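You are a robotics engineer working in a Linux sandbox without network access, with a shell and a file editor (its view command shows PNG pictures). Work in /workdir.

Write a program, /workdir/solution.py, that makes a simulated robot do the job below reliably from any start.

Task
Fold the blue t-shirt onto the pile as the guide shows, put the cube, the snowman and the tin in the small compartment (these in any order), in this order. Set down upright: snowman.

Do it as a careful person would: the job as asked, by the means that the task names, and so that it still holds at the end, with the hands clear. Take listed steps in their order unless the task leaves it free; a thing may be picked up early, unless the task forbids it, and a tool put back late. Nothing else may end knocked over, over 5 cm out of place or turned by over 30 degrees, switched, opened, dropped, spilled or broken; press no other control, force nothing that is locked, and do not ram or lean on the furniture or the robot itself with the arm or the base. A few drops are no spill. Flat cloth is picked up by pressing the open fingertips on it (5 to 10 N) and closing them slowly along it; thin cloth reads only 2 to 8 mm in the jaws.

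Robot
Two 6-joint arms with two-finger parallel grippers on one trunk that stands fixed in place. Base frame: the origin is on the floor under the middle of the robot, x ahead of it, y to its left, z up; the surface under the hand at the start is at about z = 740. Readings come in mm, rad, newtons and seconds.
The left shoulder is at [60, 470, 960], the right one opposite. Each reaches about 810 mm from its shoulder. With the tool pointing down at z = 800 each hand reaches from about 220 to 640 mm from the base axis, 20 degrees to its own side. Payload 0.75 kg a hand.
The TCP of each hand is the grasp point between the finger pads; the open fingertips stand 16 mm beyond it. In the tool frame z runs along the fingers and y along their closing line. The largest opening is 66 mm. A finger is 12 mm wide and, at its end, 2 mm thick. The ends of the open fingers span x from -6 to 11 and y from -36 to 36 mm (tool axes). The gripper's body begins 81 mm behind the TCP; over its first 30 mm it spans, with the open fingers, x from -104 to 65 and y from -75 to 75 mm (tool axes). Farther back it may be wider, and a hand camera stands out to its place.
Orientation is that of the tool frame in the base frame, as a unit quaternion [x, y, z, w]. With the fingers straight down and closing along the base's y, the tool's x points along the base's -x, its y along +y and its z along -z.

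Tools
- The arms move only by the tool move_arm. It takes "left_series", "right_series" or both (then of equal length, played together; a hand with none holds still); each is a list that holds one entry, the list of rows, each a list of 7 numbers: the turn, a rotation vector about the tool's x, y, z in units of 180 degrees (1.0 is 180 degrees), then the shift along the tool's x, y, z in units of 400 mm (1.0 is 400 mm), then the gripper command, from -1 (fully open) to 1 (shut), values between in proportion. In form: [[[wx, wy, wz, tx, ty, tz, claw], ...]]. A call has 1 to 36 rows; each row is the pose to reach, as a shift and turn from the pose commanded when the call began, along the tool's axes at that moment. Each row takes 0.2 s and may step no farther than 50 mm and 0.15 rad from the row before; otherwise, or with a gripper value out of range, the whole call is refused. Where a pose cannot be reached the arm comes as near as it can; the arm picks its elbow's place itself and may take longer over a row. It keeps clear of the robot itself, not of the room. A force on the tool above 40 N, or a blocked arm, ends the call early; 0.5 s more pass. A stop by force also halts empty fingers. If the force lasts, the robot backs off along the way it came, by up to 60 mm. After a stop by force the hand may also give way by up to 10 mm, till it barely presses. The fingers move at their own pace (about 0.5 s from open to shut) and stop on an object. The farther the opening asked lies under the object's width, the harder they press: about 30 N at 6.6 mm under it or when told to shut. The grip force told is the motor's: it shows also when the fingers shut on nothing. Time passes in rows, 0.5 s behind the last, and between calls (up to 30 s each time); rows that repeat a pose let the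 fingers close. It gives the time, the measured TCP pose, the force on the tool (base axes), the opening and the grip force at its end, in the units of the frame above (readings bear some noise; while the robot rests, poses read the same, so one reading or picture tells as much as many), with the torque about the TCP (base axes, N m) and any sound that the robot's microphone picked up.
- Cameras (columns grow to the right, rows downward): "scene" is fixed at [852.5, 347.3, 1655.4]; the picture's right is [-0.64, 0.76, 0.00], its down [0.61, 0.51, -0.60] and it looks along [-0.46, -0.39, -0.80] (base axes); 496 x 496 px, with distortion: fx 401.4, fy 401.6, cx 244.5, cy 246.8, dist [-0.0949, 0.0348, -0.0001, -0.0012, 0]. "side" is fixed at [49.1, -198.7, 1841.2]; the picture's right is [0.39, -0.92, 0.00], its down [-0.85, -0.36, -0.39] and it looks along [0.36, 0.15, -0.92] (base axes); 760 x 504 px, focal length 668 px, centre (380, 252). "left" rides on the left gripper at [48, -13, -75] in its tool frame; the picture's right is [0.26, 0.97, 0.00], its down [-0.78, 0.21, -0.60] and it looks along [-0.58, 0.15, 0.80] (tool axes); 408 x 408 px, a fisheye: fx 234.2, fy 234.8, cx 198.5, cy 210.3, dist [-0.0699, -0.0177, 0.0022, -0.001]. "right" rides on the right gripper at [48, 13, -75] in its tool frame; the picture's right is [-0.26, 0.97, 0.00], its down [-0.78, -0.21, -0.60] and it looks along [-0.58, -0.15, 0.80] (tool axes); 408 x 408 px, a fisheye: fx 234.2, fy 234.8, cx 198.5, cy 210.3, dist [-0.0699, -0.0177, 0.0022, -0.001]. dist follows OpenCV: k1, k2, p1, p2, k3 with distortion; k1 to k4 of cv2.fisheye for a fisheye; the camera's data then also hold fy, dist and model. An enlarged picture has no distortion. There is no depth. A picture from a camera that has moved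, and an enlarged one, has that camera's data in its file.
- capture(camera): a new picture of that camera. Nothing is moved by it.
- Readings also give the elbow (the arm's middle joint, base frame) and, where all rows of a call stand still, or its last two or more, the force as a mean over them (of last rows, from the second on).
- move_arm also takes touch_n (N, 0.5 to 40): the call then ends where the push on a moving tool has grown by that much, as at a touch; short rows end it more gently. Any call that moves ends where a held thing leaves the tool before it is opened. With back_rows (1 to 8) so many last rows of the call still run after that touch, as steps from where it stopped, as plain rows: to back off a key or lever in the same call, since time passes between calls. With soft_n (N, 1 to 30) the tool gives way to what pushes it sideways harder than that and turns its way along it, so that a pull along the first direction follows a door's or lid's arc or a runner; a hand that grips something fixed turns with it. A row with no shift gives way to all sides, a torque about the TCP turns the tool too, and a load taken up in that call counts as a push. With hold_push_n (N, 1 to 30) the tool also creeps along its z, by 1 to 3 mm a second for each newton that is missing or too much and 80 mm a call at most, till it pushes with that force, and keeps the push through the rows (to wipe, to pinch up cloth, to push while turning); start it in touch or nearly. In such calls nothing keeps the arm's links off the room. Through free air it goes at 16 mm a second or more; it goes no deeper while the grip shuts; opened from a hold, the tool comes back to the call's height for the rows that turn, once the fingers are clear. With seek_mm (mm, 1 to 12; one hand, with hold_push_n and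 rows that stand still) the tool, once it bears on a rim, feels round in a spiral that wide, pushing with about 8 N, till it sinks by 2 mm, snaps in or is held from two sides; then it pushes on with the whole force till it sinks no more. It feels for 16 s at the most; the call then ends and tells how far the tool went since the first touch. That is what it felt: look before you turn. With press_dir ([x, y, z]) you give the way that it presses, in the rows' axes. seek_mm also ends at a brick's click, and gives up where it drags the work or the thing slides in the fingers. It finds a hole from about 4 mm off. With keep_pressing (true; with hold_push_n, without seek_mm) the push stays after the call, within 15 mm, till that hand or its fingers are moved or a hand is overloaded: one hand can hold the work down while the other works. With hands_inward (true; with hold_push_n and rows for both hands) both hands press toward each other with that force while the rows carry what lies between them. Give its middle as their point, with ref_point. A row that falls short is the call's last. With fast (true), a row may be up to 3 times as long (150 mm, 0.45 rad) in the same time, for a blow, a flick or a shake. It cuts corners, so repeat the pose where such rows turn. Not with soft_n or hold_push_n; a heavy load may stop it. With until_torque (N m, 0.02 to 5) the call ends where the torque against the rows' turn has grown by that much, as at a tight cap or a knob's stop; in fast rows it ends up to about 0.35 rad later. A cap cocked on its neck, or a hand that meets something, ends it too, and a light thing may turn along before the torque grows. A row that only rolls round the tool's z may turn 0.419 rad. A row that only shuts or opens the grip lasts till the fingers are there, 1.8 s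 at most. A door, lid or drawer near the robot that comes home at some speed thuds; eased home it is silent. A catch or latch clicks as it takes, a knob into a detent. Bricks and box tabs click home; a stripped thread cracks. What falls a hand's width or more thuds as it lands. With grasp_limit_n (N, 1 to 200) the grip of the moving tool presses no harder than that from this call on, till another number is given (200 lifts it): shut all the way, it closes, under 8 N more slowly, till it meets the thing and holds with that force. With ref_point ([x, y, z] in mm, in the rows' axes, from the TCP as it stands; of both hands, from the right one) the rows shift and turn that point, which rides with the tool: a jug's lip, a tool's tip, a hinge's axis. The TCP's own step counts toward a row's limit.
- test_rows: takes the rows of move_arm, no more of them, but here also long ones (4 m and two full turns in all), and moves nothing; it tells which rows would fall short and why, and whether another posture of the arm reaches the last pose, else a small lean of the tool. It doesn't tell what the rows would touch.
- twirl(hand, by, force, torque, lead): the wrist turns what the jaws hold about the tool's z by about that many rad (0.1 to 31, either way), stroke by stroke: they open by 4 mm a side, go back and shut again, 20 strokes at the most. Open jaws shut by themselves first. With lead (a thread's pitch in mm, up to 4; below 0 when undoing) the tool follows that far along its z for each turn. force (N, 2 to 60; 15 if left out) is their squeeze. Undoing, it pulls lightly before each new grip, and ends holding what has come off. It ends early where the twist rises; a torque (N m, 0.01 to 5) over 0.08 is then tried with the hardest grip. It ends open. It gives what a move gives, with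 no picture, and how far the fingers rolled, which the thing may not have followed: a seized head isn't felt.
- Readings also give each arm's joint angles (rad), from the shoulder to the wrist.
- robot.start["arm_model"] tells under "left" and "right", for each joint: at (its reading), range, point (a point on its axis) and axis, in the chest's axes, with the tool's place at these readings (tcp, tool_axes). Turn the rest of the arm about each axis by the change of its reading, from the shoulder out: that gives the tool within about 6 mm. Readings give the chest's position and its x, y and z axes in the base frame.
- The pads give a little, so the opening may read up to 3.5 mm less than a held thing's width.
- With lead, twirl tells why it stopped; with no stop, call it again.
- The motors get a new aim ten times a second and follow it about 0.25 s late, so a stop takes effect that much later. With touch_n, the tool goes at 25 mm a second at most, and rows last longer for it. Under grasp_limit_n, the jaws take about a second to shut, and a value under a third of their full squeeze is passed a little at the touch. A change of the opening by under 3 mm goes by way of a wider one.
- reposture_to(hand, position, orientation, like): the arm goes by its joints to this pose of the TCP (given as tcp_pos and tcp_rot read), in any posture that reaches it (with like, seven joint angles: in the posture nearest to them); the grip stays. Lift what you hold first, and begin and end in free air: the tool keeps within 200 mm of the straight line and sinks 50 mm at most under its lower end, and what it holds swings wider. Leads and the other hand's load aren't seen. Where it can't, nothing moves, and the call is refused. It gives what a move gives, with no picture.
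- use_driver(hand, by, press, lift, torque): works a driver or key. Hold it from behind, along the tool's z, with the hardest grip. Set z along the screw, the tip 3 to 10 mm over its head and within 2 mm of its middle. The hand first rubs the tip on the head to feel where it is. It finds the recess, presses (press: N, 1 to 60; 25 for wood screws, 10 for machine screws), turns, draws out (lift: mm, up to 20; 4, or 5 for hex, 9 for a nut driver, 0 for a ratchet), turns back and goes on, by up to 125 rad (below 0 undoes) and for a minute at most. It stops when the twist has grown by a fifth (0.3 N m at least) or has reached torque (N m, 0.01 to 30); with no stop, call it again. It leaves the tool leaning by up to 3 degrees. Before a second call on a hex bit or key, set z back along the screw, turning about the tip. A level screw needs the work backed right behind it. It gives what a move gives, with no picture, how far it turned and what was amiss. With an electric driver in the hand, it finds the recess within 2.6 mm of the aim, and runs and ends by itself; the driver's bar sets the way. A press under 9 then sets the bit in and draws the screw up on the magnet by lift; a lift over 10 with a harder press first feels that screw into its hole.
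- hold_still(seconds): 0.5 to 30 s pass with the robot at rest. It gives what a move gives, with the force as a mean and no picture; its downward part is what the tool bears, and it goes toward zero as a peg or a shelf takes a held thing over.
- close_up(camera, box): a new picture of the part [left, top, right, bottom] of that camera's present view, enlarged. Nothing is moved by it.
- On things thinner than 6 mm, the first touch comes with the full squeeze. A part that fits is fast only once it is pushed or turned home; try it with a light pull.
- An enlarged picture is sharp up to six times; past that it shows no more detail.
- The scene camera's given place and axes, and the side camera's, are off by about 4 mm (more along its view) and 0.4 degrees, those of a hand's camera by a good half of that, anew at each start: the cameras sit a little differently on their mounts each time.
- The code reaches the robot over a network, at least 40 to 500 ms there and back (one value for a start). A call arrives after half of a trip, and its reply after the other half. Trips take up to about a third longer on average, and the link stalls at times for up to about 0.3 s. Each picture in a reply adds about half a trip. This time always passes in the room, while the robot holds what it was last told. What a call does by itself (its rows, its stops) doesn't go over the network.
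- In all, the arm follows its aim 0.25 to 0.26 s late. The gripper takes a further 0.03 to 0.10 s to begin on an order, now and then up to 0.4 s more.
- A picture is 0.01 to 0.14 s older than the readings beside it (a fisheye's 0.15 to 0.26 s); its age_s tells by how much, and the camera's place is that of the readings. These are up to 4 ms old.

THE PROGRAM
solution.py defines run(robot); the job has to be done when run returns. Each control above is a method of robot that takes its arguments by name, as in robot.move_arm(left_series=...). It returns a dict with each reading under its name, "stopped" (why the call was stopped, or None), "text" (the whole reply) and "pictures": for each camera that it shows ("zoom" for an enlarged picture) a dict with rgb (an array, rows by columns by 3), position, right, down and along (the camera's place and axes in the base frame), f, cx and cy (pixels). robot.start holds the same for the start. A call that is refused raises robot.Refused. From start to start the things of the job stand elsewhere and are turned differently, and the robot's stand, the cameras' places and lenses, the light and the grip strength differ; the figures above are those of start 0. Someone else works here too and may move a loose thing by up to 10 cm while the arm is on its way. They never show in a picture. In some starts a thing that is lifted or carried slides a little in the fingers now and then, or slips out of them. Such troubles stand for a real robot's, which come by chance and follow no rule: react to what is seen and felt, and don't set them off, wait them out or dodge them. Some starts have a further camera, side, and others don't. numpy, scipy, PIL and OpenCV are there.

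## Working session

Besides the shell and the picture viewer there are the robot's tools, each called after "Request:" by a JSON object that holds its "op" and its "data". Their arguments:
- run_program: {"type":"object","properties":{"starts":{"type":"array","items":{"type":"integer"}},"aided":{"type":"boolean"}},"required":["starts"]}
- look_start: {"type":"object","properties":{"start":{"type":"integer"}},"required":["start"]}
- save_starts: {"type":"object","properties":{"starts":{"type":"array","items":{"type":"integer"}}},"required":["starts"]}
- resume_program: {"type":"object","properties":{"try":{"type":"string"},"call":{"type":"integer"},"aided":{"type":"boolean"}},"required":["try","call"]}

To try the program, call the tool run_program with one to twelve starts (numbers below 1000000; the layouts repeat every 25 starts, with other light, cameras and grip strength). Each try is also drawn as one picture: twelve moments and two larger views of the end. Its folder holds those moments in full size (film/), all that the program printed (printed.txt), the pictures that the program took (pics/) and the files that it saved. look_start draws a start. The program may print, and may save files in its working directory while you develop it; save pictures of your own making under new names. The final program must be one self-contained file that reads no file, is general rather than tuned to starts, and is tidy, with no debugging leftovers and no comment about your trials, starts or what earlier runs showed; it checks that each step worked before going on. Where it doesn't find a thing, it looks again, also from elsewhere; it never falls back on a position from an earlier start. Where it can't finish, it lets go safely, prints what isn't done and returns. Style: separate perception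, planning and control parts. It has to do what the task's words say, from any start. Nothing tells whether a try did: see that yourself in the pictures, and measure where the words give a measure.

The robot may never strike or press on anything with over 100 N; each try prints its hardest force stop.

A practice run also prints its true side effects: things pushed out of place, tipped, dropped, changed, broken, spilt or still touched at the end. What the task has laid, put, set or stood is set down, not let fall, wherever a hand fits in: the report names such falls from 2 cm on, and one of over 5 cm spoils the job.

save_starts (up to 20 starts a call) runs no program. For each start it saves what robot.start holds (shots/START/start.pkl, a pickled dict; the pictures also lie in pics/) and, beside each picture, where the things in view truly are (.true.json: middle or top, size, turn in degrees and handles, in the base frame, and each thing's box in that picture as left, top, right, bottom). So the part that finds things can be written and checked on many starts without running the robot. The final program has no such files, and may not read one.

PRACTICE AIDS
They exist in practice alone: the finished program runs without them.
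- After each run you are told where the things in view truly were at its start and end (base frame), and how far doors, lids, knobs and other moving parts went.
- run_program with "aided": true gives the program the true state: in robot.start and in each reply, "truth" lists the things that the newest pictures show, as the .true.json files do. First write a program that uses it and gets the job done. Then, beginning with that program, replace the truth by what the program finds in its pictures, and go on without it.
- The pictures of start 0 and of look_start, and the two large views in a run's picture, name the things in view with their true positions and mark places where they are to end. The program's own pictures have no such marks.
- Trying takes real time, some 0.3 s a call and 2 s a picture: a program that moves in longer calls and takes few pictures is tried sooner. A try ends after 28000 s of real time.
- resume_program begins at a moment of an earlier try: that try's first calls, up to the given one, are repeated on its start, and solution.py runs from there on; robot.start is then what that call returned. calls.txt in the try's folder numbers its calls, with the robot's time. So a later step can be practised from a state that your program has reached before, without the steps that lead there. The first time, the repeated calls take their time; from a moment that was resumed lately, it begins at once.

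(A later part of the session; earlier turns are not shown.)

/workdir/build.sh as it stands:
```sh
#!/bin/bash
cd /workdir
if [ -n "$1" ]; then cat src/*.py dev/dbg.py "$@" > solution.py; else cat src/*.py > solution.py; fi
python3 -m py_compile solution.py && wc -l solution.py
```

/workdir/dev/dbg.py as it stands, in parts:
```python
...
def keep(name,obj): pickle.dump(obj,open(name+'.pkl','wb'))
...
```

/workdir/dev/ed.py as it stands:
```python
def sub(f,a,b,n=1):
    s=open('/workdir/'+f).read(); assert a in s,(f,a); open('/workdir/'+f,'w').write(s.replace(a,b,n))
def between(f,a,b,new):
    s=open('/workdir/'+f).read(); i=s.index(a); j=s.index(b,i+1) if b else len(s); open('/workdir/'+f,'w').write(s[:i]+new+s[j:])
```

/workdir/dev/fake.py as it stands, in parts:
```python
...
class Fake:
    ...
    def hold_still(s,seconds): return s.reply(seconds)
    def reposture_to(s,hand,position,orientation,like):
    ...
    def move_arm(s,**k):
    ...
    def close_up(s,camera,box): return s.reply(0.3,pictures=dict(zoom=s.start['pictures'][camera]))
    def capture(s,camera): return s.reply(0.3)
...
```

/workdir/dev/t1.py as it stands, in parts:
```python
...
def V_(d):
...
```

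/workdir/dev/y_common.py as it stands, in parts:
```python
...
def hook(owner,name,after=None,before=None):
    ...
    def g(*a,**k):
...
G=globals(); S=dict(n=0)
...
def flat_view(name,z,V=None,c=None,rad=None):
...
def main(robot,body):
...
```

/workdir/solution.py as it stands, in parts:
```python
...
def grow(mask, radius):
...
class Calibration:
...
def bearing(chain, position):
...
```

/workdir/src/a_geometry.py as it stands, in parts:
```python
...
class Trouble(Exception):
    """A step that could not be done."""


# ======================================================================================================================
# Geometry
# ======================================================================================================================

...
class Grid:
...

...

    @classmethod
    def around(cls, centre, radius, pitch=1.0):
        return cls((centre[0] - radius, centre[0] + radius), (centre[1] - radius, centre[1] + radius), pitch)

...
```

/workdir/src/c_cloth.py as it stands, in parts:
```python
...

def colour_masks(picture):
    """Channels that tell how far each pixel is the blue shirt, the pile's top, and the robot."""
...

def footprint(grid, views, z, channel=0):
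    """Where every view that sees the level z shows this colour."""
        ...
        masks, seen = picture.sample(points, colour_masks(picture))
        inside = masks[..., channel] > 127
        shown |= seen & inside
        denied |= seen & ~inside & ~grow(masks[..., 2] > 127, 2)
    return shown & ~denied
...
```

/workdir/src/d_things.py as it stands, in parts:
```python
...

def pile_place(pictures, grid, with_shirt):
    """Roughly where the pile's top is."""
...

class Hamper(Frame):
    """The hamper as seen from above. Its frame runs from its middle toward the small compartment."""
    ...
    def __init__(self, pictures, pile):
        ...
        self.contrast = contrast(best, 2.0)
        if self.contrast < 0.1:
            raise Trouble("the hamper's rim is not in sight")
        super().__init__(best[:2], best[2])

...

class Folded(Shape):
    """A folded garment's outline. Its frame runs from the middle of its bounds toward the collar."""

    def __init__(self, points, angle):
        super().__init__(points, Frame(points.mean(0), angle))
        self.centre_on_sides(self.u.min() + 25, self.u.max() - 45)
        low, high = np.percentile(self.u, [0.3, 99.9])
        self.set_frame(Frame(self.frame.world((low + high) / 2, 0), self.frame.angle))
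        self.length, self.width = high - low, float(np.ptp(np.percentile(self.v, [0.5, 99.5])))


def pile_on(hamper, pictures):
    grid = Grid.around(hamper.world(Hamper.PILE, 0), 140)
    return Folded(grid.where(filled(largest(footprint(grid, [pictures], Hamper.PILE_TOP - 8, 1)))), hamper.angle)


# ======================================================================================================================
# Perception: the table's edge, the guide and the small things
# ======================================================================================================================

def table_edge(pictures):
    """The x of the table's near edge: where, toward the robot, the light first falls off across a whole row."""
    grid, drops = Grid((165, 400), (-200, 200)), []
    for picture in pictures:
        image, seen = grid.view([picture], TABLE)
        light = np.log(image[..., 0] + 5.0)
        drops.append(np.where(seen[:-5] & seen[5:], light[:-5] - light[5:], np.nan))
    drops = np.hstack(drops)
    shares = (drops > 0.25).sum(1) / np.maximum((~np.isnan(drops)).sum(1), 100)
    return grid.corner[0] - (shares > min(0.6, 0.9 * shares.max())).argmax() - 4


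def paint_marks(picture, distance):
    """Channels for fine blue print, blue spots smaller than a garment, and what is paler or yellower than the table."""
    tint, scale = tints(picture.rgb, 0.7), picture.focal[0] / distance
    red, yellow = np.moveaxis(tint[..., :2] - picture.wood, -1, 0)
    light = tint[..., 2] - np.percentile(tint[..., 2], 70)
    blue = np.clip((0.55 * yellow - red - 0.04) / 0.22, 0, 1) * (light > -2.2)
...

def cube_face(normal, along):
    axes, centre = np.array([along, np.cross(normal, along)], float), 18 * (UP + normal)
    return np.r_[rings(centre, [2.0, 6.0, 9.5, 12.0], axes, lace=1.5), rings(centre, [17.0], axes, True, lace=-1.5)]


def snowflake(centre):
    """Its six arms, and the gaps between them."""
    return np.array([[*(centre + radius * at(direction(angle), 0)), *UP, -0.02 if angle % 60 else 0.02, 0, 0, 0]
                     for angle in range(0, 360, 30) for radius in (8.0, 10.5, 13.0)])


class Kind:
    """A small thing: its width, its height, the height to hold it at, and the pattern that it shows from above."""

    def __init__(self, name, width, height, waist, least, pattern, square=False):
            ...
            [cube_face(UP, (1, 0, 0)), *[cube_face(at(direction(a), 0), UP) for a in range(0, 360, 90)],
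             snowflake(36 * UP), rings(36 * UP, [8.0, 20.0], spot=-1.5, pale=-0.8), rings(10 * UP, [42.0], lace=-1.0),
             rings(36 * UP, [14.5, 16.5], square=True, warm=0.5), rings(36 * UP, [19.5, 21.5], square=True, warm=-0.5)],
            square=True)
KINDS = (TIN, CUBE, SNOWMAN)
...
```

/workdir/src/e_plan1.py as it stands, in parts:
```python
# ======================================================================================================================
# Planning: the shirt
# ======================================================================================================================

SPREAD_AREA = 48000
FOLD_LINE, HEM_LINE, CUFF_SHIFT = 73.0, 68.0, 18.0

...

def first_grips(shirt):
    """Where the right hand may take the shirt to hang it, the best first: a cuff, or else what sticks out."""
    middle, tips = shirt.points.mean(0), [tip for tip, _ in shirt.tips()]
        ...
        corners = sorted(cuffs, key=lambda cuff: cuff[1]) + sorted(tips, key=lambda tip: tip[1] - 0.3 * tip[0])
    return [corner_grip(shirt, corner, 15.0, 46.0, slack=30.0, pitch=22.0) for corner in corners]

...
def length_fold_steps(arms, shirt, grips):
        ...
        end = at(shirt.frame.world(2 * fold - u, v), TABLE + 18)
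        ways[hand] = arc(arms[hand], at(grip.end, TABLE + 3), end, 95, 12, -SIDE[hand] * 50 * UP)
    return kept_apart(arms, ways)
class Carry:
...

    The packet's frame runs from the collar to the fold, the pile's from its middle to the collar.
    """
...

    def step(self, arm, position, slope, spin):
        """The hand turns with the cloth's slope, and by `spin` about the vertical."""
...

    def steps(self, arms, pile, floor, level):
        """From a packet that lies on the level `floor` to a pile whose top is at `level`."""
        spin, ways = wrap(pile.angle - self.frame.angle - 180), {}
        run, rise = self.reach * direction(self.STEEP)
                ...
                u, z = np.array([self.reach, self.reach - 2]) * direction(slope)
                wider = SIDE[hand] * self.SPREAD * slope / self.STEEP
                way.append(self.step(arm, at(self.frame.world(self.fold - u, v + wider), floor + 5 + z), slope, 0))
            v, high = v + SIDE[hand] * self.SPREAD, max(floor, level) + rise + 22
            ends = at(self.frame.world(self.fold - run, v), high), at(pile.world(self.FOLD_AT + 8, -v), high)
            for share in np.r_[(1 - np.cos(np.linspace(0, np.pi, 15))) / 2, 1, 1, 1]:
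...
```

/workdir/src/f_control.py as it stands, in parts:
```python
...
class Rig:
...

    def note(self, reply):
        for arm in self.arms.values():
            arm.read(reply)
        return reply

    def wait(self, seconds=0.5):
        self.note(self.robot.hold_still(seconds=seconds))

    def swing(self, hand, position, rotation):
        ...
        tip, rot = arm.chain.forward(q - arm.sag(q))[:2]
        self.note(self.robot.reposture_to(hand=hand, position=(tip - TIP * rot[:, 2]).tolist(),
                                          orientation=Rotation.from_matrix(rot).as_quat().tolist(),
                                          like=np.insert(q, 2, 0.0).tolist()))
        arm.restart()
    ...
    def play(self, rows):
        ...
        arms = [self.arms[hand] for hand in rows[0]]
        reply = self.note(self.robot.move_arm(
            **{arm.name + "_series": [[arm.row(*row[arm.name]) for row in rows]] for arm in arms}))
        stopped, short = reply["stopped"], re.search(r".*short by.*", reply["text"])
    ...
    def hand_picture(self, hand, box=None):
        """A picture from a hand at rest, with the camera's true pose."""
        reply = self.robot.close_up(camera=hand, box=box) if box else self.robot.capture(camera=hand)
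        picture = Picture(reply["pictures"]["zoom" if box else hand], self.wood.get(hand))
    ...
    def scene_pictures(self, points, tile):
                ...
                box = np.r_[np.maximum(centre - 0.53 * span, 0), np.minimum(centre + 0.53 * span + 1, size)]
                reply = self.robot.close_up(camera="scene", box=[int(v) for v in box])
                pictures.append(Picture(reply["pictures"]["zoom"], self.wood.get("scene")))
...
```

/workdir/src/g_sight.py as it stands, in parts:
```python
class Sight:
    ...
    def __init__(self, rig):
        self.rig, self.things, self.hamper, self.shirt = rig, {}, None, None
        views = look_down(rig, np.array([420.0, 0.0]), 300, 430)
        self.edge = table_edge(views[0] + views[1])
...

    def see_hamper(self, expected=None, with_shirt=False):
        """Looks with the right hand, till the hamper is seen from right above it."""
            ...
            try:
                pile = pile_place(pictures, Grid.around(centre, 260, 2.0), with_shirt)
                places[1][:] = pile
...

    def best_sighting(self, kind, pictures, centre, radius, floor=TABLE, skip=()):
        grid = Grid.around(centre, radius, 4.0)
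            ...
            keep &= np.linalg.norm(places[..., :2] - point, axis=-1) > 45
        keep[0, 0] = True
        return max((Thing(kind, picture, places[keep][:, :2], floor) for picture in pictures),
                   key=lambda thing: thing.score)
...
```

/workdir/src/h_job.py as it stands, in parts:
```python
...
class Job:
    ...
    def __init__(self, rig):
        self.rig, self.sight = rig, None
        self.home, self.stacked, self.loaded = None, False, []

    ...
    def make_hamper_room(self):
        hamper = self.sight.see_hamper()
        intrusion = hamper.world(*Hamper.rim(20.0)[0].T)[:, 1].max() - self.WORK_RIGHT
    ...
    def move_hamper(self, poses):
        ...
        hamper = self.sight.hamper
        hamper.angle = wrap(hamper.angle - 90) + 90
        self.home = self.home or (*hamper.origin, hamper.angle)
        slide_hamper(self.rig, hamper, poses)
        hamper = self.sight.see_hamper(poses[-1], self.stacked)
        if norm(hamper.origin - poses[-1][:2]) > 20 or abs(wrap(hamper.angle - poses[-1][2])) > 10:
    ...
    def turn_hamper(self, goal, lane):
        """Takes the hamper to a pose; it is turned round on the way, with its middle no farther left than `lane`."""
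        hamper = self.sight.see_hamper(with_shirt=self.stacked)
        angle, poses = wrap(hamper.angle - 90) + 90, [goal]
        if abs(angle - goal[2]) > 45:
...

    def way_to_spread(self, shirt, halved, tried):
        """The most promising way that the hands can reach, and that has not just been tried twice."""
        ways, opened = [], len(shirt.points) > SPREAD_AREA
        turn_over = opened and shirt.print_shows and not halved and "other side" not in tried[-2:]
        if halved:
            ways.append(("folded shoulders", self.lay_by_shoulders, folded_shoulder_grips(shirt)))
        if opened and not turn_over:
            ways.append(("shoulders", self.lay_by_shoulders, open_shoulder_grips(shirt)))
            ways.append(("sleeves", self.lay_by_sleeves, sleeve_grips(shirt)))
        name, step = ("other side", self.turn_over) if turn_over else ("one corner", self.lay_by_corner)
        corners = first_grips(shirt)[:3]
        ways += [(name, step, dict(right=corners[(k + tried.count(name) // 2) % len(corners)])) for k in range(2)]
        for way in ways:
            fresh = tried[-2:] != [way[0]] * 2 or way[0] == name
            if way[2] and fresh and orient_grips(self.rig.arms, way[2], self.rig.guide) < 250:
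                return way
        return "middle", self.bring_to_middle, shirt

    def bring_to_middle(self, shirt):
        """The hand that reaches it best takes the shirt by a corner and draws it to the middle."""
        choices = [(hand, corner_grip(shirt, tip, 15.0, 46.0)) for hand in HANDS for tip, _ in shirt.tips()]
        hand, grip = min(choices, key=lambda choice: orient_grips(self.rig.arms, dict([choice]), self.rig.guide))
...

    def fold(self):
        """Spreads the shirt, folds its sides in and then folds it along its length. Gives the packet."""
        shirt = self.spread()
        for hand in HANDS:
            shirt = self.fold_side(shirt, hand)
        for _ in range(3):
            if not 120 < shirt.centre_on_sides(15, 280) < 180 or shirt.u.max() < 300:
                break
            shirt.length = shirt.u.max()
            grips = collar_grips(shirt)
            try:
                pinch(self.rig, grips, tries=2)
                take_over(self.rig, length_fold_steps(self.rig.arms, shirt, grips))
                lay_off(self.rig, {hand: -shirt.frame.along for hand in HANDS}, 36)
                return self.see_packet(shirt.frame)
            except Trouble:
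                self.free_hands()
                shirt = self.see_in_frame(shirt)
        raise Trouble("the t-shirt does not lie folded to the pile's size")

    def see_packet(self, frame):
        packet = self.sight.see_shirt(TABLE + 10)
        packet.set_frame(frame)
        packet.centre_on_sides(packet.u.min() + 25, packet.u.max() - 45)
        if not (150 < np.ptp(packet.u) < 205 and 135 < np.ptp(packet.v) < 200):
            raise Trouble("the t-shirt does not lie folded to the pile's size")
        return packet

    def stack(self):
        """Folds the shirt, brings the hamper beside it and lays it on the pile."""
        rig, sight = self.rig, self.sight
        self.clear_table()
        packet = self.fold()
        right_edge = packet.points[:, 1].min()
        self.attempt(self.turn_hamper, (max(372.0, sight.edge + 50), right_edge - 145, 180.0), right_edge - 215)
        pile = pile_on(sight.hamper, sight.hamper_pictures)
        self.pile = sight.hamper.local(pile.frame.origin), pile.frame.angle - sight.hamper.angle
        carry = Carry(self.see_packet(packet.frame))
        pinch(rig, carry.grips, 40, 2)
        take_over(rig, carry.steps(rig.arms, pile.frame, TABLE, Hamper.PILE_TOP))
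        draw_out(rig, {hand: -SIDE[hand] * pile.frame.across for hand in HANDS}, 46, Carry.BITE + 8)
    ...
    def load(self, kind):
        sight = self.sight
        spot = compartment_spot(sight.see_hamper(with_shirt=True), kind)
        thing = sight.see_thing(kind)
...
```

```bash
cd /workdir; rm tmp/close.pkl; cat > /tmp/e.py <<'EOF'
exec(open('/workdir/dev/ed.py').read())
# cube print
between('src/d_things.py','def cube_face','class Kind','''def cube_face(normal, along):
    axes, centre = np.array([along, np.cross(normal, along)], float), 18 * (UP + normal)
    return np.r_[rings(centre, [2.0, 6.0, 9.5, 12.0], axes, lace=1.5, pale=0.6),
                 rings(centre, [17.0], axes, True, lace=-1.5, pale=-0.6)]


def snowflake(centre):
    """Its six arms, and the gaps between them."""
    arm = np.array([0.02, 0, 0.008, 0])
    return np.array([[*(centre + radius * at(direction(angle), 0)), *UP, *(-arm if angle % 60 else arm)]
                     for angle in range(0, 360, 30) for radius in (8.0, 10.5, 13.0)])


''')
sub('src/d_things.py','''             snowflake(36 * UP), rings(36 * UP, [8.0, 20.0], spot=-1.5, pale=-0.8), rings(10 * UP, [42.0], lace=-1.0),
             rings(36 * UP, [14.5, 16.5], square=True, warm=0.5), rings(36 * UP, [19.5, 21.5], square=True, warm=-0.5)],
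            square=True)''','''             snowflake(36 * UP), rings(36 * UP, [8.0], spot=-0.75, pale=-0.3), rings(10 * UP, [42.0], lace=-1.0),
             rings(36 * UP, [20.0], spot=-0.75, pale=-0.8), rings(36 * UP, [14.5, 16.5], square=True, warm=0.5),
             rings(36 * UP, [19.5, 21.5], square=True, warm=-0.5)], square=True)''')
sub('src/d_things.py','''    @classmethod
    def rim(cls, pitch):''','''    def distance(self, point):
        """How far a point lies outside the rim; below zero inside."""
        return (np.abs(self.local(point)) - (self.LENGTH / 2, self.WIDTH / 2)).max(-1)

    @classmethod
    def rim(cls, pitch):''')
between('src/d_things.py','class Folded(Shape)','# ======================================================================================================================\n# Perception: the table','''class Folded(Shape):
    """A folded garment's outline. Its frame runs from the middle of its bounds toward the collar."""

    LENGTH, WIDTH = 178.0, 163.0

    def __init__(self, points, angle):
        super().__init__(points, Frame(points.mean(0), angle))
        self.centre_on_sides(self.u.min() + 25, self.u.max() - 45)
        low, high = np.percentile(self.u, [0.3, 99.9])
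        self.set_frame(Frame(self.frame.world((low + high) / 2, 0), self.frame.angle))
        self.length, self.width = high - low, float(np.ptp(np.percentile(self.v, [0.5, 99.5])))

    def overhangs(self, pile):
        """By how much it reaches past each edge of a pile that has this frame: fold, right side, collar, left side."""
        low, high = np.percentile(pile.local(self.points), [0.3, 99.7], axis=0)
        return np.r_[-low, high] - np.tile([self.LENGTH, self.WIDTH], 2) / 2

    def faults(self, pile):
        """What keeps it from lying neatly on a pile that has this frame."""
        overhangs = self.overhangs(pile)
        checks = {"it reaches past the pile's edge": overhangs.max() > 20,
                  "it falls short of the pile's edge": overhangs.min() < -20,
                  "it is not of the pile's size": np.abs(overhangs[:2] + overhangs[2:] - 3).max() > 25,
                  "it lies askew": abs(wrap(self.frame.angle - pile.angle)) > 8,
                  "it is not square": len(self.points) < 0.8 * self.length * self.width}
        return [fault for fault, found in checks.items() if found]


def top_garment(pile, views, z, channel):
    grid = Grid.around(pile.origin, 150)
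    top = filled(largest(footprint(grid, views, z, channel)))
    if top.sum() < 9000:
        raise Trouble("the garment on top of the pile is not in sight")
    return Folded(grid.where(top), pile.angle)


''')
sub('src/e_plan1.py','FOLD_LINE, HEM_LINE, CUFF_SHIFT = 73.0, 68.0, 18.0','FOLD_LINE, HEM_LINE, CUFF_SHIFT = 73.0, 68.0, 10.0\nLENGTH_ARC = 95.0')
sub('src/e_plan1.py','end, 95, 12,','end, LENGTH_ARC, 12,')
between('src/e_plan1.py','    The packet\'s frame runs from the collar','    def step(self, arm, position, slope','''    The packet's frame runs from the collar to the fold, the pile's from its middle to the collar. The fingers reach in
    past the hem's sides, which lie hidden at the two points `hem`.
    """

    SCOOP, STEEP, FOLD_AT = 30.0, 75.0, -78.0

    def __init__(self, packet, hem):
        self.frame = frame = packet.frame
        self.fold = np.mean([packet.u[side * packet.v > 40].max() for side in (1, -1)]) - 2
        u = np.nanmean([packet.along(v)[0] for v in (-60, 60)]) + 26
        self.reach, self.grips = self.fold - u, {}
        sides = np.array([packet.across(u + shift) for shift in (-4, 0, 4)])
        if np.isnan(sides).any():
            raise Trouble("the folded t-shirt has no straight sides")
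        for hand, edge, hidden in zip(("right", "left"), np.median(sides, 0), np.sort(frame.local(hem)[:, 1])):
            bite = np.clip(SIDE[hand] * (edge - hidden) + 20, 27, 46)
            self.grips[hand] = Grip.on_edge(frame.world(u, edge), -SIDE[hand] * frame.across, bite, 8, slack=0,
                                            scoop=self.SCOOP, yaw=frame.angle)
        self.opening = max(grip.opening for grip in self.grips.values())

''')
sub('src/e_plan1.py','''                wider = SIDE[hand] * self.SPREAD * slope / self.STEEP
                way.append(self.step(arm, at(self.frame.world(self.fold - u, v + wider), floor + 5 + z), slope, 0))
            v, high = v + SIDE[hand] * self.SPREAD, max(floor, level) + rise + 22
''','''                way.append(self.step(arm, at(self.frame.world(self.fold - u, v), TABLE + 5 + z), slope, 0))
            high = level + rise + 22
''')
sub('src/e_plan1.py','''    def steps(self, arms, pile, floor, level):
        """From a packet that lies on the level `floor` to a pile whose top is at `level`."""
        spin, ways = wrap(pile.angle - self.frame.angle - 180), {}''','''    def steps(self, arms, pile):
        spin, level, ways = wrap(pile.angle - self.frame.angle - 180), Hamper.PILE_TOP, {}''')
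sub('src/e_plan1.py','''

# ======================================================================================================================
# Planning: the hamper and''','''

def pat_steps(arm, pile):
    """The open fingertips press the shirt flat on the pile, at one place after another."""
    steps = []
    for u, v in ((48, 24), (0, 24), (-48, 24), (-48, -24), (0, -24), (48, -24)):
        low = at(pile.world(u, v), Hamper.PILE_TOP + 5)
        rotation = eased(arm.chain, low, leaned(arm.chain, low, tool(pile.angle - 180)))
        steps += [Step(low + 56 * UP, rotation, 56), Step(low, speed=110), Step(seconds=0.3), Step(low + 56 * UP)]
    return steps


# ======================================================================================================================
# Planning: the hamper and''')
sub('src/e_plan1.py','''def first_grips(shirt):
    """Where the right hand may take the shirt to hang it, the best first: a cuff, or else what sticks out."""''','''def first_grips(shirt, hamper):
    """Where the right hand may take the shirt to hang it, the best first: a cuff, or else what sticks out."""''')
sub('src/e_plan1.py','''    return [corner_grip(shirt, corner, 15.0, 46.0, slack=30.0, pitch=22.0) for corner in corners]''','''    clear = [corner for corner in corners if hamper.distance(corner) > 25] or corners
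    return [corner_grip(shirt, corner, 15.0, 46.0, slack=30.0, pitch=22.0) for corner in clear]''')

# sight
sub('src/g_sight.py','''    def best_sighting(''','''    def see_pile(self):
        """The frame of the pile, as the last look at the hamper showed it. It is kept relative to the hamper."""
        hamper = self.hamper
        if self.pile is None or not self.stacked:
            nominal = Frame(hamper.world(Hamper.PILE, 0), hamper.angle)
            frame = top_garment(nominal, [self.hamper_pictures], Hamper.PILE_TOP - 8, 1).frame
            self.pile = hamper.local(frame.origin), frame.angle - hamper.angle
        return Frame(hamper.world(*self.pile[0]), hamper.angle + self.pile[1])

    def see_stacked_shirt(self):
        self.see_hamper()
        return top_garment(self.see_pile(), [self.hamper_pictures], Hamper.PILE_TOP + 12, 0)

    def best_sighting(''')
sub('src/g_sight.py','''        self.rig, self.things, self.hamper, self.shirt = rig, {}, None, None
''','''        self.rig, self.things, self.shirt, self.stacked = rig, {}, None, False
        self.hamper = self.hamper_pictures = self.pile = None
''')
sub('src/g_sight.py','def see_hamper(self, expected=None, with_shirt=False):','def see_hamper(self, expected=None):')
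sub('src/g_sight.py','260, 2.0), with_shirt)','260, 2.0), self.stacked)')
sub('src/g_sight.py','''        keep[0, 0] = True
''','''        if self.stacked:
            keep &= np.linalg.norm(places[..., :2] - self.see_pile().origin, axis=-1) > 110
        keep[0, 0] = True
''')

# job
J='src/h_job.py'
sub(J,'''        self.home, self.stacked, self.loaded = None, False, []''','''        self.home, self.faults, self.loaded = None, ["it is not on the pile"], []''')
sub(J,'see_hamper(poses[-1], self.stacked)','see_hamper(poses[-1])')
sub(J,'see_hamper(with_shirt=self.stacked)','see_hamper()')
sub(J,'see_hamper(with_shirt=True)','see_hamper()')
between(J,'    def way_to_spread','    def bring_to_middle','''    def way_to_spread(self, shirt, halved, tried):
        """The most promising way that the hands can reach. Ways that lead round in a circle are left out."""
        ways, opened = [], len(shirt.points) > SPREAD_AREA
        turn_over = opened and shirt.print_shows and not halved and "other side" not in tried[-2:]
        stuck = len(tried) >= 4 and not {"one corner", "other side"} & set(tried[-4:])
        if halved and not stuck:
            ways.append(("folded shoulders", self.lay_by_shoulders, folded_shoulder_grips(shirt)))
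        if opened and not turn_over and not stuck:
            ways.append(("shoulders", self.lay_by_shoulders, open_shoulder_grips(shirt)))
            if not tried or "shoulders" not in tried[-1]:
                ways.append(("sleeves", self.lay_by_sleeves, sleeve_grips(shirt)))
        name, step = ("other side", self.turn_over) if turn_over else ("one corner", self.lay_by_corner)
        corners = first_grips(shirt, self.sight.hamper)[:3]
        ways += [(name, step, dict(right=corners[(k + tried.count(name) // 2) % len(corners)])) for k in range(2)]
        for way in ways:
            fresh = tried[-2:] != [way[0]] * 2 or way[0] == name
            if way[2] and fresh and orient_grips(self.rig.arms, way[2], self.rig.guide) < 250:
                return way
        return "middle", self.bring_to_middle, shirt

''')
between(J,'    def fold(self):',None,'''    def fold(self):
        """Spreads the shirt, folds its sides in and then its length. Gives the packet and where its hem's sides are."""
        shirt = self.spread()
        for hand in HANDS:
            shirt = self.fold_side(shirt, hand)
        for _ in range(3):
            if not 120 < shirt.centre_on_sides(15, 280) < 180 or shirt.u.max() < 300:
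                break
            shirt.length = shirt.u.max()
            grips, hem = collar_grips(shirt), shirt.frame.world(32, shirt.across(32))
            try:
                pinch(self.rig, grips, tries=2)
                take_over(self.rig, length_fold_steps(self.rig.arms, shirt, grips))
                lay_off(self.rig, {hand: -shirt.frame.along for hand in HANDS}, 36)
                return self.see_packet(shirt.frame), hem
            except Trouble:
                self.free_hands()
                shirt = self.see_in_frame(shirt)
        raise Trouble("the t-shirt does not lie folded to the pile's size")

    def see_packet(self, frame):
        packet = self.sight.see_shirt(TABLE + 10)
        packet.set_frame(frame)
        packet.centre_on_sides(packet.u.min() + 25, packet.u.max() - 45)
        if not (150 < np.ptp(packet.u) < 205 and 135 < np.ptp(packet.v) < 200):
            raise Trouble("the t-shirt does not lie folded to the pile's size")
        return packet

    # Laying it on the pile

    def stack(self):
        """Folds the shirt, brings the hamper beside it, lays the shirt on the pile and looks how it lies there."""
        rig, sight = self.rig, self.sight
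        if sight.stacked:
            self.attempt(self.take_back)
        self.clear_table()
        packet, hem = self.fold()
        right_edge = packet.points[:, 1].min()
        self.attempt(self.turn_hamper, (max(372.0, sight.edge + 50), right_edge - 145, 180.0), right_edge - 215)
        pile = sight.see_pile()
        self.attempt(self.carry, packet.frame, hem, pile, tries=2)
        self.pat(pile)
        self.faults = sight.see_stacked_shirt().faults(sight.see_pile())

    def carry(self, frame, hem, pile):
        rig, sight = self.rig, self.sight
        carry = Carry(self.see_packet(frame), hem)
        pinch(rig, carry.grips, 40, 2)
        take_over(rig, carry.steps(rig.arms, pile))
        sight.stacked, sight.shirt = True, None
        draw_out(rig, {hand: -SIDE[hand] * pile.across for hand in HANDS}, 46, 0.85 * carry.opening)

    def pat(self, pile):
        stand_by(self.rig, "left")
        first, *steps = pat_steps(self.rig.arms["right"], pile)
        self.rig.travel(right=first)
        self.rig.move(right=steps)

    def take_back(self):
        """The right hand lifts the shirt off the pile by its collar's end and lays it on the table."""
        rig, sight = self.rig, self.sight
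        self.faults = ["it is not on the pile"]
        shirt = sight.see_stacked_shirt()
        grip = Grip(shirt.frame.world(shirt.length / 2 - 40, 0), shirt.frame.angle + 90, 50, 45, Hamper.PILE_TOP + 9)
        pinch(rig, dict(right=grip), 45, 2)
        yaw, goal = yaw_of(grip.rotation), sight.middle + (0, 60)
        rig.glide(right=[(at(grip.point + (40, 0), 960), yaw), (at(grip.point + (40, 40), 1110), yaw),
                         (at(goal, 1090), 50), (at(goal - (40, 110), 790), 40)])
        let_go(rig, dict(right=80 * UP))
        sight.stacked = False

    # Filling the small compartment

    def load(self, kind):
        sight = self.sight
        spot = compartment_spot(sight.see_hamper(), kind)
        thing = sight.see_thing(kind)
        self.move_thing(Transfer(self.rig.arms["left"].chain, thing, [spot], sight.obstacles(kind)), Hamper.FLOOR)
        self.loaded.append(kind)

    def do(self):
        self.survey()
        for _ in range(3):
            self.attempt(self.stack)
            if not self.faults:
                break
        self.attempt(self.turn_hamper, (max(425.0, self.sight.edge + 165), 0.0, 180.0), 0.0)
        for kind in KINDS:
            self.attempt(self.load, kind, tries=4)
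        self.attempt(self.turn_hamper, self.home, -250.0)


def run(robot):
    job = Job(Rig(robot))
    job.do()
    for hand in HANDS:
        stand_by(job.rig, hand)
''')
EOF
python3 /tmp/e.py; sed -n 140,278p src/a_geometry.py | grep -n "def \|class " ; grep -n "def make_hamper_room" -A8 src/h_job.py; grep -HE "slid|hamper look" runs/019_start101/log.txt runs/019_start100/log.txt | cut -c1-200
```

```text
12:    def wrist_and_elbow(self, position, fingers):
21:    def strain(self, position, fingers):
32:    def balls(self, position, rotation):
39:class Picture:
42:    def __init__(self, data, wood=None):
52:    def project(self, points):
71:    def rays(self, pixels):
80:    def on_level(self, pixels, z):
84:    def sample(self, points, image=None):
95:class Grid:
98:    def __init__(self, x_range, y_range, pitch=1.0):
104:    def around(cls, centre, radius, pitch=1.0):
107:    def points(self, z):
111:    def xy(self, pixels):
114:    def pixels(self, xy):
117:    def where(self, mask):
120:    def fill(self, polygon):
125:    def value(self, image, xy):
129:    def view(self, pictures, z):
76:    def make_hamper_room(self):
77-        hamper = self.sight.see_hamper()
78-        intrusion = hamper.world(*Hamper.rim(20.0)[0].T)[:, 1].max() - self.WORK_RIGHT
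79-        if intrusion > 0:
80-            self.move_hamper([(hamper.origin[0], hamper.origin[1] - intrusion - 25, wrap(hamper.angle))])
81-
82-    def move_hamper(self, poses):
83-        """Slides the hamper on from where it was just seen, and checks that it got there."""
84-        hamper = self.sight.hamper
runs/019_start101/log.txt:[88 t=112.2 real=155] hamper look4 [498, -393, 334] c=0.29 true=([499, -397, 752], -116.0, 0)
runs/019_start101/log.txt:[159 t=222.0 real=365] hamper look20 [495, -400, 334] c=0.28 true=([499, -397, 752], -116.0, 0)
runs/019_start101/log.txt:[164 t=234.0 real=382] slid [495, -439, -26]
runs/019_start101/log.txt:[167 t=237.5 real=388] hamper look21 [494, -436, 334] c=0.28 true=([498, -433, 752], -116.0, 0)
runs/019_start101/log.txt:[285 t=429.0 real=1316] hamper look32 [493, -436, 334] c=0.28 true=([498, -433, 752], -116.0, 0)
runs/019_start101/log.txt:[291 t=453.4 real=1363] slid [372, -214, 180]
runs/019_start101/log.txt:[294 t=456.7 real=1369] hamper look33 [376, -221, 178] c=0.25 true=([372, -226, 752], 89.0, 0)
runs/019_start101/log.txt:[310 t=488.6 real=1647] hamper look35 [375, -226, 180] c=0.24 true=([372, -226, 752], 89.0, 0)
runs/019_start101/log.txt:[315 t=503.4 real=1690] slid [425, 0, 180]
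runs/019_start101/log.txt:[318 t=506.5 real=1695] hamper look36 [426, -1, 180] c=0.27 true=([427, -4, 752], 89.0, 0)
runs/019_start101/log.txt:[344 t=553.3 real=1818] hamper look39 [426, -2, 180] c=0.26 true=([427, -4, 752], 89.0, 0)
runs/019_start101/log.txt:[362 t=590.1 real=1861] hamper look42 [427, 1, 179] c=0.28 true=([427, -4, 752], 89.0, 0)
runs/019_start101/log.txt:[380 t=625.5 real=1902] hamper look45 [425, 0, 179] c=0.29 true=([427, -4, 752], 89.0, 0)
runs/019_start101/log.txt:[398 t=658.8 real=1941] hamper look48 [426, 0, 179] c=0.28 true=([427, -4, 752], 89.0, 0)
runs/019_start101/log.txt:[404 t=682.5 real=2007] slid [495, -400, -26]
runs/019_start101/log.txt:[407 t=687.8 real=2014] hamper look49 [491, -400, 335] c=0.32 true=([494, -401, 752], -116.0, 0)
runs/019_start101/log.txt:[412 t=694.5 real=2021] hamper look50 [492, -400, 335] c=0.32 true=([494, -401, 752], -116.0, 0)
runs/019_start100/log.txt:[83 t=109.4 real=150] hamper look4 [463, -380, 342] c=0.24 true=([456, -377, 752], -108.0, 0)
runs/019_start100/log.txt:[126 t=172.8 real=285] hamper look15 [467, -376, 344] c=0.25 true=([456, -377, 752], -108.0, 0)
runs/019_start100/log.txt:[131 t=184.3 real=298] slid [467, -420, -16]
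runs/019_start100/log.txt:[134 t=187.9 real=303] hamper look16 [464, -413, 344] c=0.31 true=([455, -418, 752], -106.0, 0)
runs/019_start100/log.txt:[223 t=331.3 real=1303] hamper look24 [465, -413, 344] c=0.32 true=([455, -418, 752], -106.0, 0)
runs/019_start100/log.txt:[229 t=353.0 real=1350] slid [372, -240, 180]
runs/019_start100/log.txt:[232 t=356.2 real=1356] hamper look25 [374, -238, 179] c=0.31 true=([361, -244, 752], 89.0, 0)
runs/019_start100/log.txt:[248 t=388.8 real=1655] hamper look27 [373, -245, 179] c=0.26 true=([361, -244, 752], 89.0, 0)
runs/019_start100/log.txt:[253 t=402.1 real=1712] slid [425, 0, 180]
runs/019_start100/log.txt:[256 t=405.2 real=1717] hamper look28 [426, -2, 180] c=0.22 true=([418, -1, 752], 89.0, 0)
runs/019_start100/log.txt:[282 t=451.8 real=1849] hamper look31 [427, 5, 179] c=0.26 true=([418, -1, 752], 89.0, 0)
runs/019_start100/log.txt:[300 t=486.7 real=1889] hamper look34 [426, 4, 179] c=0.27 true=([418, -1, 752], 89.0, 0)
runs/019_start100/log.txt:[318 t=519.8 real=1927] hamper look37 [428, 6, 179] c=0.26 true=([418, -1, 752], 89.0, 0)
runs/019_start100/log.txt:[336 t=553.5 real=1964] hamper look40 [425, 5, 179] c=0.26 true=([418, -1, 752], 89.0, 0)
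runs/019_start100/log.txt:[342 t=576.2 real=2096] slid [467, -376, -16]
runs/019_start100/log.txt:[345 t=581.2 real=2102] hamper look41 [464, -373, 345] c=0.31 true=([455, -376, 752], -106.0, 0)
runs/019_start100/log.txt:[350 t=587.7 real=2109] hamper look42 [464, -374, 345] c=0.32 true=([455, -376, 752], -106.0, 0)
```

```bash
cd /workdir; cat > /tmp/e.py <<'EOF'
exec(open('/workdir/dev/ed.py').read())
J='src/h_job.py'; S='src/g_sight.py'; C='src/f_control.py'
sub('src/d_things.py','super().__init__(best[:2], best[2])','super().__init__(best[:2], wrap(best[2] - 90) + 90)')
sub(J,'''        hamper.angle = wrap(hamper.angle - 90) + 90
''','')
sub(J,'angle, poses = wrap(hamper.angle - 90) + 90, [goal]','angle, poses = hamper.angle, [goal]')
sub(J,'''            self.move_hamper([(hamper.origin[0], hamper.origin[1] - intrusion - 25, wrap(hamper.angle))])''','''            self.move_hamper([(max(hamper.origin[0], 425.0), hamper.origin[1] - intrusion - 25, hamper.angle)])''')
between(S,'    def see_hamper(','    def best_sighting(','''    def see_hamper(self, expected=None):
        """Looks with the right hand, till the hamper is seen from right above it."""
        first = self.hamper.origin if expected is None else np.array(expected[:2], float)
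        places = [first + shift for shift in ((0, 0), (0, 0), (0, -130), (0, 130), (90, 0), (-90, 0))]
        for centre in places:
            pictures = look_down(self.rig, centre, 225, 400, ("right",))[0]
            hamper = find_hamper(pictures, centre, self.stacked)
            if hamper is None:
                continue
            places[1][:] = hamper.origin
            if hamper.contrast > 0.1 and (norm(hamper.origin - centre) < 45 or centre is not places[0]):
                self.hamper, self.hamper_pictures = hamper, pictures
                return hamper
        raise Trouble("the hamper is not in sight")

    @property
    def pile(self):
        """The pile's frame; it goes along with the hamper."""
        offset, twist = self.pile_in_hamper
        return Frame(self.hamper.world(*offset), self.hamper.angle + twist)

    def measure_pile(self):
        """Takes the pile's place from the last look at the hamper."""
        top = top_garment(self.pile, self.hamper_pictures, Hamper.PILE_TOP - 8, PILE_COLOUR)
        if top is None:
            raise Trouble("the pile is not in sight")
        self.pile_in_hamper = self.hamper.local(top.frame.origin), top.frame.angle - self.hamper.angle
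        return top.frame

    def stacked_shirt(self):
        """The shirt as it lay on the pile at the last look at the hamper, or None."""
        shirt = top_garment(self.pile, self.hamper_pictures, Hamper.PILE_TOP + 12, SHIRT_COLOUR)
        self.stacked = shirt is not None
        return shirt

''')
sub(S,'self.hamper = self.hamper_pictures = self.pile = None','self.hamper, self.hamper_pictures, self.pile_in_hamper = None, None, ((Hamper.PILE, 0.0), 0.0)')
sub(S,'self.see_pile().origin','self.pile.origin')
D='src/d_things.py'
between(D,'def pile_place','class Hamper','')
sub(D,'''        if self.contrast < 0.1:
            raise Trouble("the hamper's rim is not in sight")
''','')
sub(D,'class Folded(Shape)','''def find_hamper(pictures, centre, stacked):
    """Fits the hamper's rim round the pile, whose top may be its own or the shirt. Gives the better fit, or None."""
    grid, fits = Grid.around(centre, 260, 2.0), []
    own, shirt = [footprint(grid, [pictures], Hamper.PILE_TOP, colour) for colour in (PILE_COLOUR, SHIRT_COLOUR)]
    for top in (own | shirt, own) if stacked else (own, own | shirt):
        top = filled(largest(grow(top, -4 / grid.pitch)))
        if top.sum() * grid.pitch ** 2 > 6000 and not (fits and fits[0].contrast > 0.18):
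            fits.append(Hamper(pictures, grid.where(top).mean(0)))
    return max(fits, key=lambda fit: fit.contrast, default=None)


class Folded(Shape)''')
between(D,'def top_garment','# ======================================================================================================================\n# Perception: the table','''def top_garment(pile, pictures, z, colour):
    """What covers the middle of the pile with this colour, or None."""
    grid = Grid.around(pile.origin, 150)
    points = grid.where(filled(largest(footprint(grid, [pictures], z, colour))))
    return Folded(points, pile.angle) if (np.abs(pile.local(points)) < 60).all(1).sum() > 2500 else None


''')
sub('src/c_cloth.py','def colour_masks','SHIRT_COLOUR, PILE_COLOUR, ROBOT_COLOUR = range(3)\n\n\ndef colour_masks')
sub('src/c_cloth.py','def footprint(grid, views, z, channel=0)','def footprint(grid, views, z, colour=SHIRT_COLOUR)')
sub('src/c_cloth.py','masks[..., channel] > 127','masks[..., colour] > 127')
sub('src/c_cloth.py','masks[..., 2] > 127','masks[..., ROBOT_COLOUR] > 127')
# refusals
sub(C,'''    def note(self, reply):
        for arm in self.arms.values():
            arm.read(reply)
        return reply

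    def wait(self, seconds=0.5):
        self.note(self.robot.hold_still(seconds=seconds))
''','''    def call(self, control, **arguments):
        """Uses one of the robot's controls, and keeps the arms' readings."""
        try:
            reply = getattr(self.robot, control)(**arguments)
        except self.robot.Refused as refusal:
            for arm in self.arms.values():
                arm.restart()
                arm.synced = False
            raise Trouble(f"{control} was refused: {refusal}") from refusal
        if control not in ("capture", "close_up"):
            for arm in self.arms.values():
                arm.read(reply)
        return reply

    def wait(self, seconds=0.5):
        self.call("hold_still", seconds=seconds)
''')
sub(C,'''        self.note(self.robot.reposture_to(hand=hand, position=(tip - TIP * rot[:, 2]).tolist(),
                                          orientation=Rotation.from_matrix(rot).as_quat().tolist(),
                                          like=np.insert(q, 2, 0.0).tolist()))''','''        self.call("reposture_to", hand=hand, position=(tip - TIP * rot[:, 2]).tolist(),
                  orientation=Rotation.from_matrix(rot).as_quat().tolist(), like=np.insert(q, 2, 0.0).tolist())''')
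sub(C,'''        reply = self.note(self.robot.move_arm(
            **{arm.name + "_series": [[arm.row(*row[arm.name]) for row in rows]] for arm in arms}))''','''        series = {arm.name + "_series": [[arm.row(*row[arm.name]) for row in rows]] for arm in arms}
        reply = self.call("move_arm", **series)''')
sub(C,'reply = self.robot.close_up(camera=hand, box=box) if box else self.robot.capture(camera=hand)','reply = self.call("close_up", camera=hand, box=box) if box else self.call("capture", camera=hand)')
sub(C,'self.robot.close_up(camera="scene", box','self.call("close_up", camera="scene", box')
sub('src/a_geometry.py','''    """A step that could not be done."""
''','''    """A step that could not be done."""


# An outline too odd to be measured shows as an empty or undefined array.
SETBACKS = (Trouble, ValueError, IndexError, np.linalg.LinAlgError)
''')
s=open('/workdir/'+J).read().replace('except Trouble:','except SETBACKS:'); open('/workdir/'+J,'w').write(s)
between(J,'    def stack(self):','    def carry(','''    def stack(self):
        """Folds the shirt, brings the hamper beside it, lays the shirt on the pile and looks how it lies there."""
        sight = self.sight
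        self.clear_table()
        self.attempt(self.take_back)
        packet, hem = self.fold()
        right_edge = packet.points[:, 1].min()
        self.attempt(self.turn_hamper, (max(372.0, sight.edge + 50), right_edge - 145, 180.0), right_edge - 215)
        self.attempt(self.carry, packet.frame, hem, sight.measure_pile(), tries=2)
        self.pat()
        sight.see_hamper()
        shirt = sight.stacked_shirt()
        if shirt is None:
            raise Trouble("the t-shirt did not come to lie on the pile")
        self.faults = shirt.faults(sight.pile)

''')
between(J,'    def pat(','    # Filling the small','''    def pat(self):
        stand_by(self.rig, "left")
        first, *steps = pat_steps(self.rig.arms["right"], self.sight.pile)
        self.rig.travel(right=first)
        self.rig.move(right=steps)

    def take_back(self):
        """If the shirt is on the pile, the right hand lifts it off and lays it on the table."""
        rig, sight = self.rig, self.sight
        self.faults, shirt = None, sight.stacked_shirt()
        if shirt is None:
            return
        grip = take_back_grip(shirt, sight.pile)
        pinch(rig, dict(right=grip), 45, 2)
        yaw, goal = yaw_of(grip.rotation), sight.middle + (0, 80)
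        rig.glide(right=[(at(grip.point, 940), yaw), (at(grip.point + (0, 60), 1090), yaw), (at(goal, 1070), 50),
                         (at(goal - (40, 110), 790), 40)])
        let_go(rig, dict(right=80 * UP))
        sight.stacked = False
        sight.see_hamper()
        if sight.stacked_shirt():
            raise Trouble("the t-shirt does not come off the pile")

''')
sub('src/e_plan1.py','def pat_steps','''def take_back_grip(shirt, pile):
    """The middle of that part of the shirt which lies on the pile."""
    points = shirt.points[(np.abs(pile.local(shirt.points)) < 60).all(1)]
    middle = points[np.linalg.norm(points - points.mean(0), axis=1).argmin()]
    return Grip(middle, pile.angle + 90, 50, 45, Hamper.PILE_TOP + 4)


def pat_steps''')
sub(J,'''        self.home, self.faults, self.loaded = None, ["it is not on the pile"], []''','''        self.home, self.faults, self.loaded = None, None, []''')
between(J,'    def do(self):',None,'''    def check_compartment(self):
        """Keeps as loaded the things that the last look at the hamper shows in the small compartment."""
        sight, hamper = self.sight, self.sight.hamper
        self.loaded = [kind for kind in self.loaded if sight.best_sighting(
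            kind, sight.hamper_pictures, compartment_spot(hamper, kind)[0][:2], 30, Hamper.FLOOR).score > 0.4 * kind.least]

    # All of it

    def do(self):
        self.survey()
        for _ in range(3):
            self.attempt(self.stack)
            if not self.faults:
                break
        self.attempt(self.turn_hamper, (max(425.0, self.sight.edge + 165), 0.0, 180.0), 0.0)
        for kind in KINDS:
            self.attempt(self.load, kind, tries=4)

    def tidy_up(self):
        """Slides the hamper back to where it stood, and takes the hands away."""
        self.free_hands()
        if self.home is not None:
            self.attempt(self.turn_hamper, self.home, -250.0, tries=4)
            self.home = None
            self.check_compartment()
        for hand in HANDS:
            stand_by(self.rig, hand)

    def left_undone(self):
        shirt = ["it is not on the pile"] if self.faults is None else self.faults
        return ([f"the t-shirt: {fault}" for fault in shirt]
                + [f"the {kind.name} is not seen in the small compartment" for kind in KINDS if kind not in self.loaded]
                + ["the hamper is not back in its place"] * (self.home is not None))


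def run(robot):
    job = Job(Rig(robot))
    for part in (job.do, job.tidy_up):
        try:
            part()
        except SETBACKS as trouble:
            print(f"Stopped: {trouble}")
    print("\\n".join(f"Not done: {item}" for item in job.left_undone()) or "Done.")
''')
EOF
python3 /tmp/e.py
cat > dev/z_smooth.py <<'EOF'
def low_view(rig,hand,name,c,z):
    arm=rig.arms[hand]; toward=bearing(arm.chain,c); stand_by(rig,'left' if hand=='right' else 'right')
    eye=at(np.array(c[:2])-210*direction(toward),z+150); rot=eased(arm.chain,eye,tool(toward,30)); p=eye-rot@(48,0,-91); rot=eased(arm.chain,p,rot)
    if arm.chain.strain(p,rot[:,2])>0: return
    rig.travel(**{hand:Step(p,rot,OPEN)}); rig.wait(); ring=np.array([at(c[:2]+115*direction(a),z) for a in range(0,360,20)])
    save(name,bright(hand_views(rig,hand,ring)[0].rgb))
def pile_truth(rig):
    T=rig.robot.things; t=T['blue baby t-shirt']; teal=T['folded teal baby t-shirt']; F=Frame(teal['centre'],teal['yaw']+90)
    return f"top {t['top_z']} corners {r0(F.local(np.array(t['corners'])))} neck {r0(F.local(t['neck']))}"
def judged(r,B,P):
    rig=S['job'].rig; k=S['piles']=S.get('piles',-1)+1; flat_view(f'pile{k}',795,None,P.origin,130)
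    note(f'pile{k} look',S['k'],'over',r0(B.overhangs(P)),'angle',r0(wrap(B.frame.angle-P.angle)),'fill',round(len(B.points)/B.length/B.width,2),r,pile_truth(rig))
    if S.get('redo') and k==0: r.append('forced')
hook(Folded,'faults',judged)
def before_pat(job):
    job.sight.see_hamper(); flat_view(f"laid{S.get('piles',-1)+1}",795,None,job.sight.pile.origin,130); B=job.sight.stacked_shirt()
    note('pilelaid look',S['k'],B and r0(B.overhangs(job.sight.pile)),pile_truth(job.rig))
hook(Job,'pat',before=before_pat)
hook(Job,'take_back',before=lambda job: log(job.rig,'take_back'))
hook(Carry,'__init__',lambda r,c,p,hem: note('carry hem',r0(p.frame.local(hem)[:,1]),'ends',[r0(p.frame.local(g.end)[1]) for g in c.grips.values()],'open',[r0(g.opening) for g in c.grips.values()]))
hook(Job,'check_compartment',lambda r,job: (flat_view('final',770),note('loaded',[k.name for k in job.loaded],pile_truth(job.rig))))
def body(job):
    S['job']=job; v=job.rig.number%4
    G['FOLD_LINE'],G['CUFF_SHIFT'],G['LENGTH_ARC']=[(73.,10.,95.),(70.,4.,95.),(73.,10.,70.),(70.,10.,70.)][v]; note('variant',v,FOLD_LINE,CUFF_SHIFT,LENGTH_ARC)
    S['cap']=2300; S['most_tops']=24; S['most']=8
    for part in (job.do,job.tidy_up):
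        try: part()
        except SETBACKS: note(traceback.format_exc())
    note('undone',job.left_undone())
def run(robot): main(robot,body)
EOF
./build.sh dev/y_common.py dev/z_smooth.py; python3 -m pyflakes solution.py 2>/dev/null | head; python3 - <<'EOF'
import os; os.chdir('/workdir')
exec(open('dev/t1.py').read())
for run,s,k in (('018',110,47),('018',100,29),('018',101,37),('018',107,36),('019',101,35),('019',101,36),('019',100,27),('019',101,33),('019',101,4)):
    D=pickle.load(open(f'runs/{run}_start{s}/look{k:03d}.pkl','rb')); V=V_(D); c=D['look'][0]
    t=time.time(); H=find_hamper(V[-1],c,k!=33 and k!=4); P=Frame(H.world(-48,0),H.angle); B=top_garment(P,V[-1],796,0)
    print(run,s,k,D['look'][1:],r0([*H.origin,H.angle]),round(H.contrast,2),B and (r0(B.overhangs(P)),r0(B.frame.angle-P.angle),round(len(B.points)/B.length/B.width,2),B.faults(P)),round(time.time()-t,1))
EOF
```

```text
2499 solution.py
018 110 47 (170, 380, ('left', 'right')) [426, 2, 180] 0.29 ([-11, 10, 9, 6], 1, np.float64(0.86), []) 0.8
018 100 29 (170, 380, ('left', 'right')) [432, 7, 179] 0.27 ([6, 7, -6, 7], -3, np.float64(0.88), []) 0.7
018 101 37 (170, 380, ('left', 'right')) [428, 5, 179] 0.22 ([6, 16, -4, 18], -1, np.float64(0.85), ["it is not of the pile's size"]) 0.8
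018 107 36 (170, 380, ('left', 'right')) [468, 1, 178] 0.26 ([-1, 12, 3, 19], -1, np.float64(0.79), ["it is not of the pile's size", 'it is not square']) 0.8
019 101 35 (225, 400, ('right',)) [375, -226, 180] 0.24 ([-9, 21, -9, -2], 2, np.float64(0.82), ["it reaches past the pile's edge"]) 0.7
019 101 36 (225, 400, ('right',)) [426, -1, 180] 0.27 ([-4, 27, -9, -2], 6, np.float64(0.8), ["it reaches past the pile's edge", 'it is not square']) 0.7
019 100 27 (225, 400, ('right',)) [373, -245, 179] 0.26 ([-6, 32, -8, 8], 14, np.float64(0.72), ["it reaches past the pile's edge", "it is not of the pile's size", 'it lies askew', 'it is not square']) 0.7
019 101 33 (225, 400, ('right',)) [376, -221, 178] 0.25 None 0.6
019 101 4 (225, 400, ('right',)) [498, -393, -26] 0.29 None 0.6
```

```bash
cd /workdir; sed -i "s/    S\['cap'\]=2300; /    S['redo']=job.rig.number in (120,113,114); S['cap']=2300; /" dev/z_smooth.py; ./build.sh dev/y_common.py dev/z_smooth.py
```

```text
2499 solution.py
```

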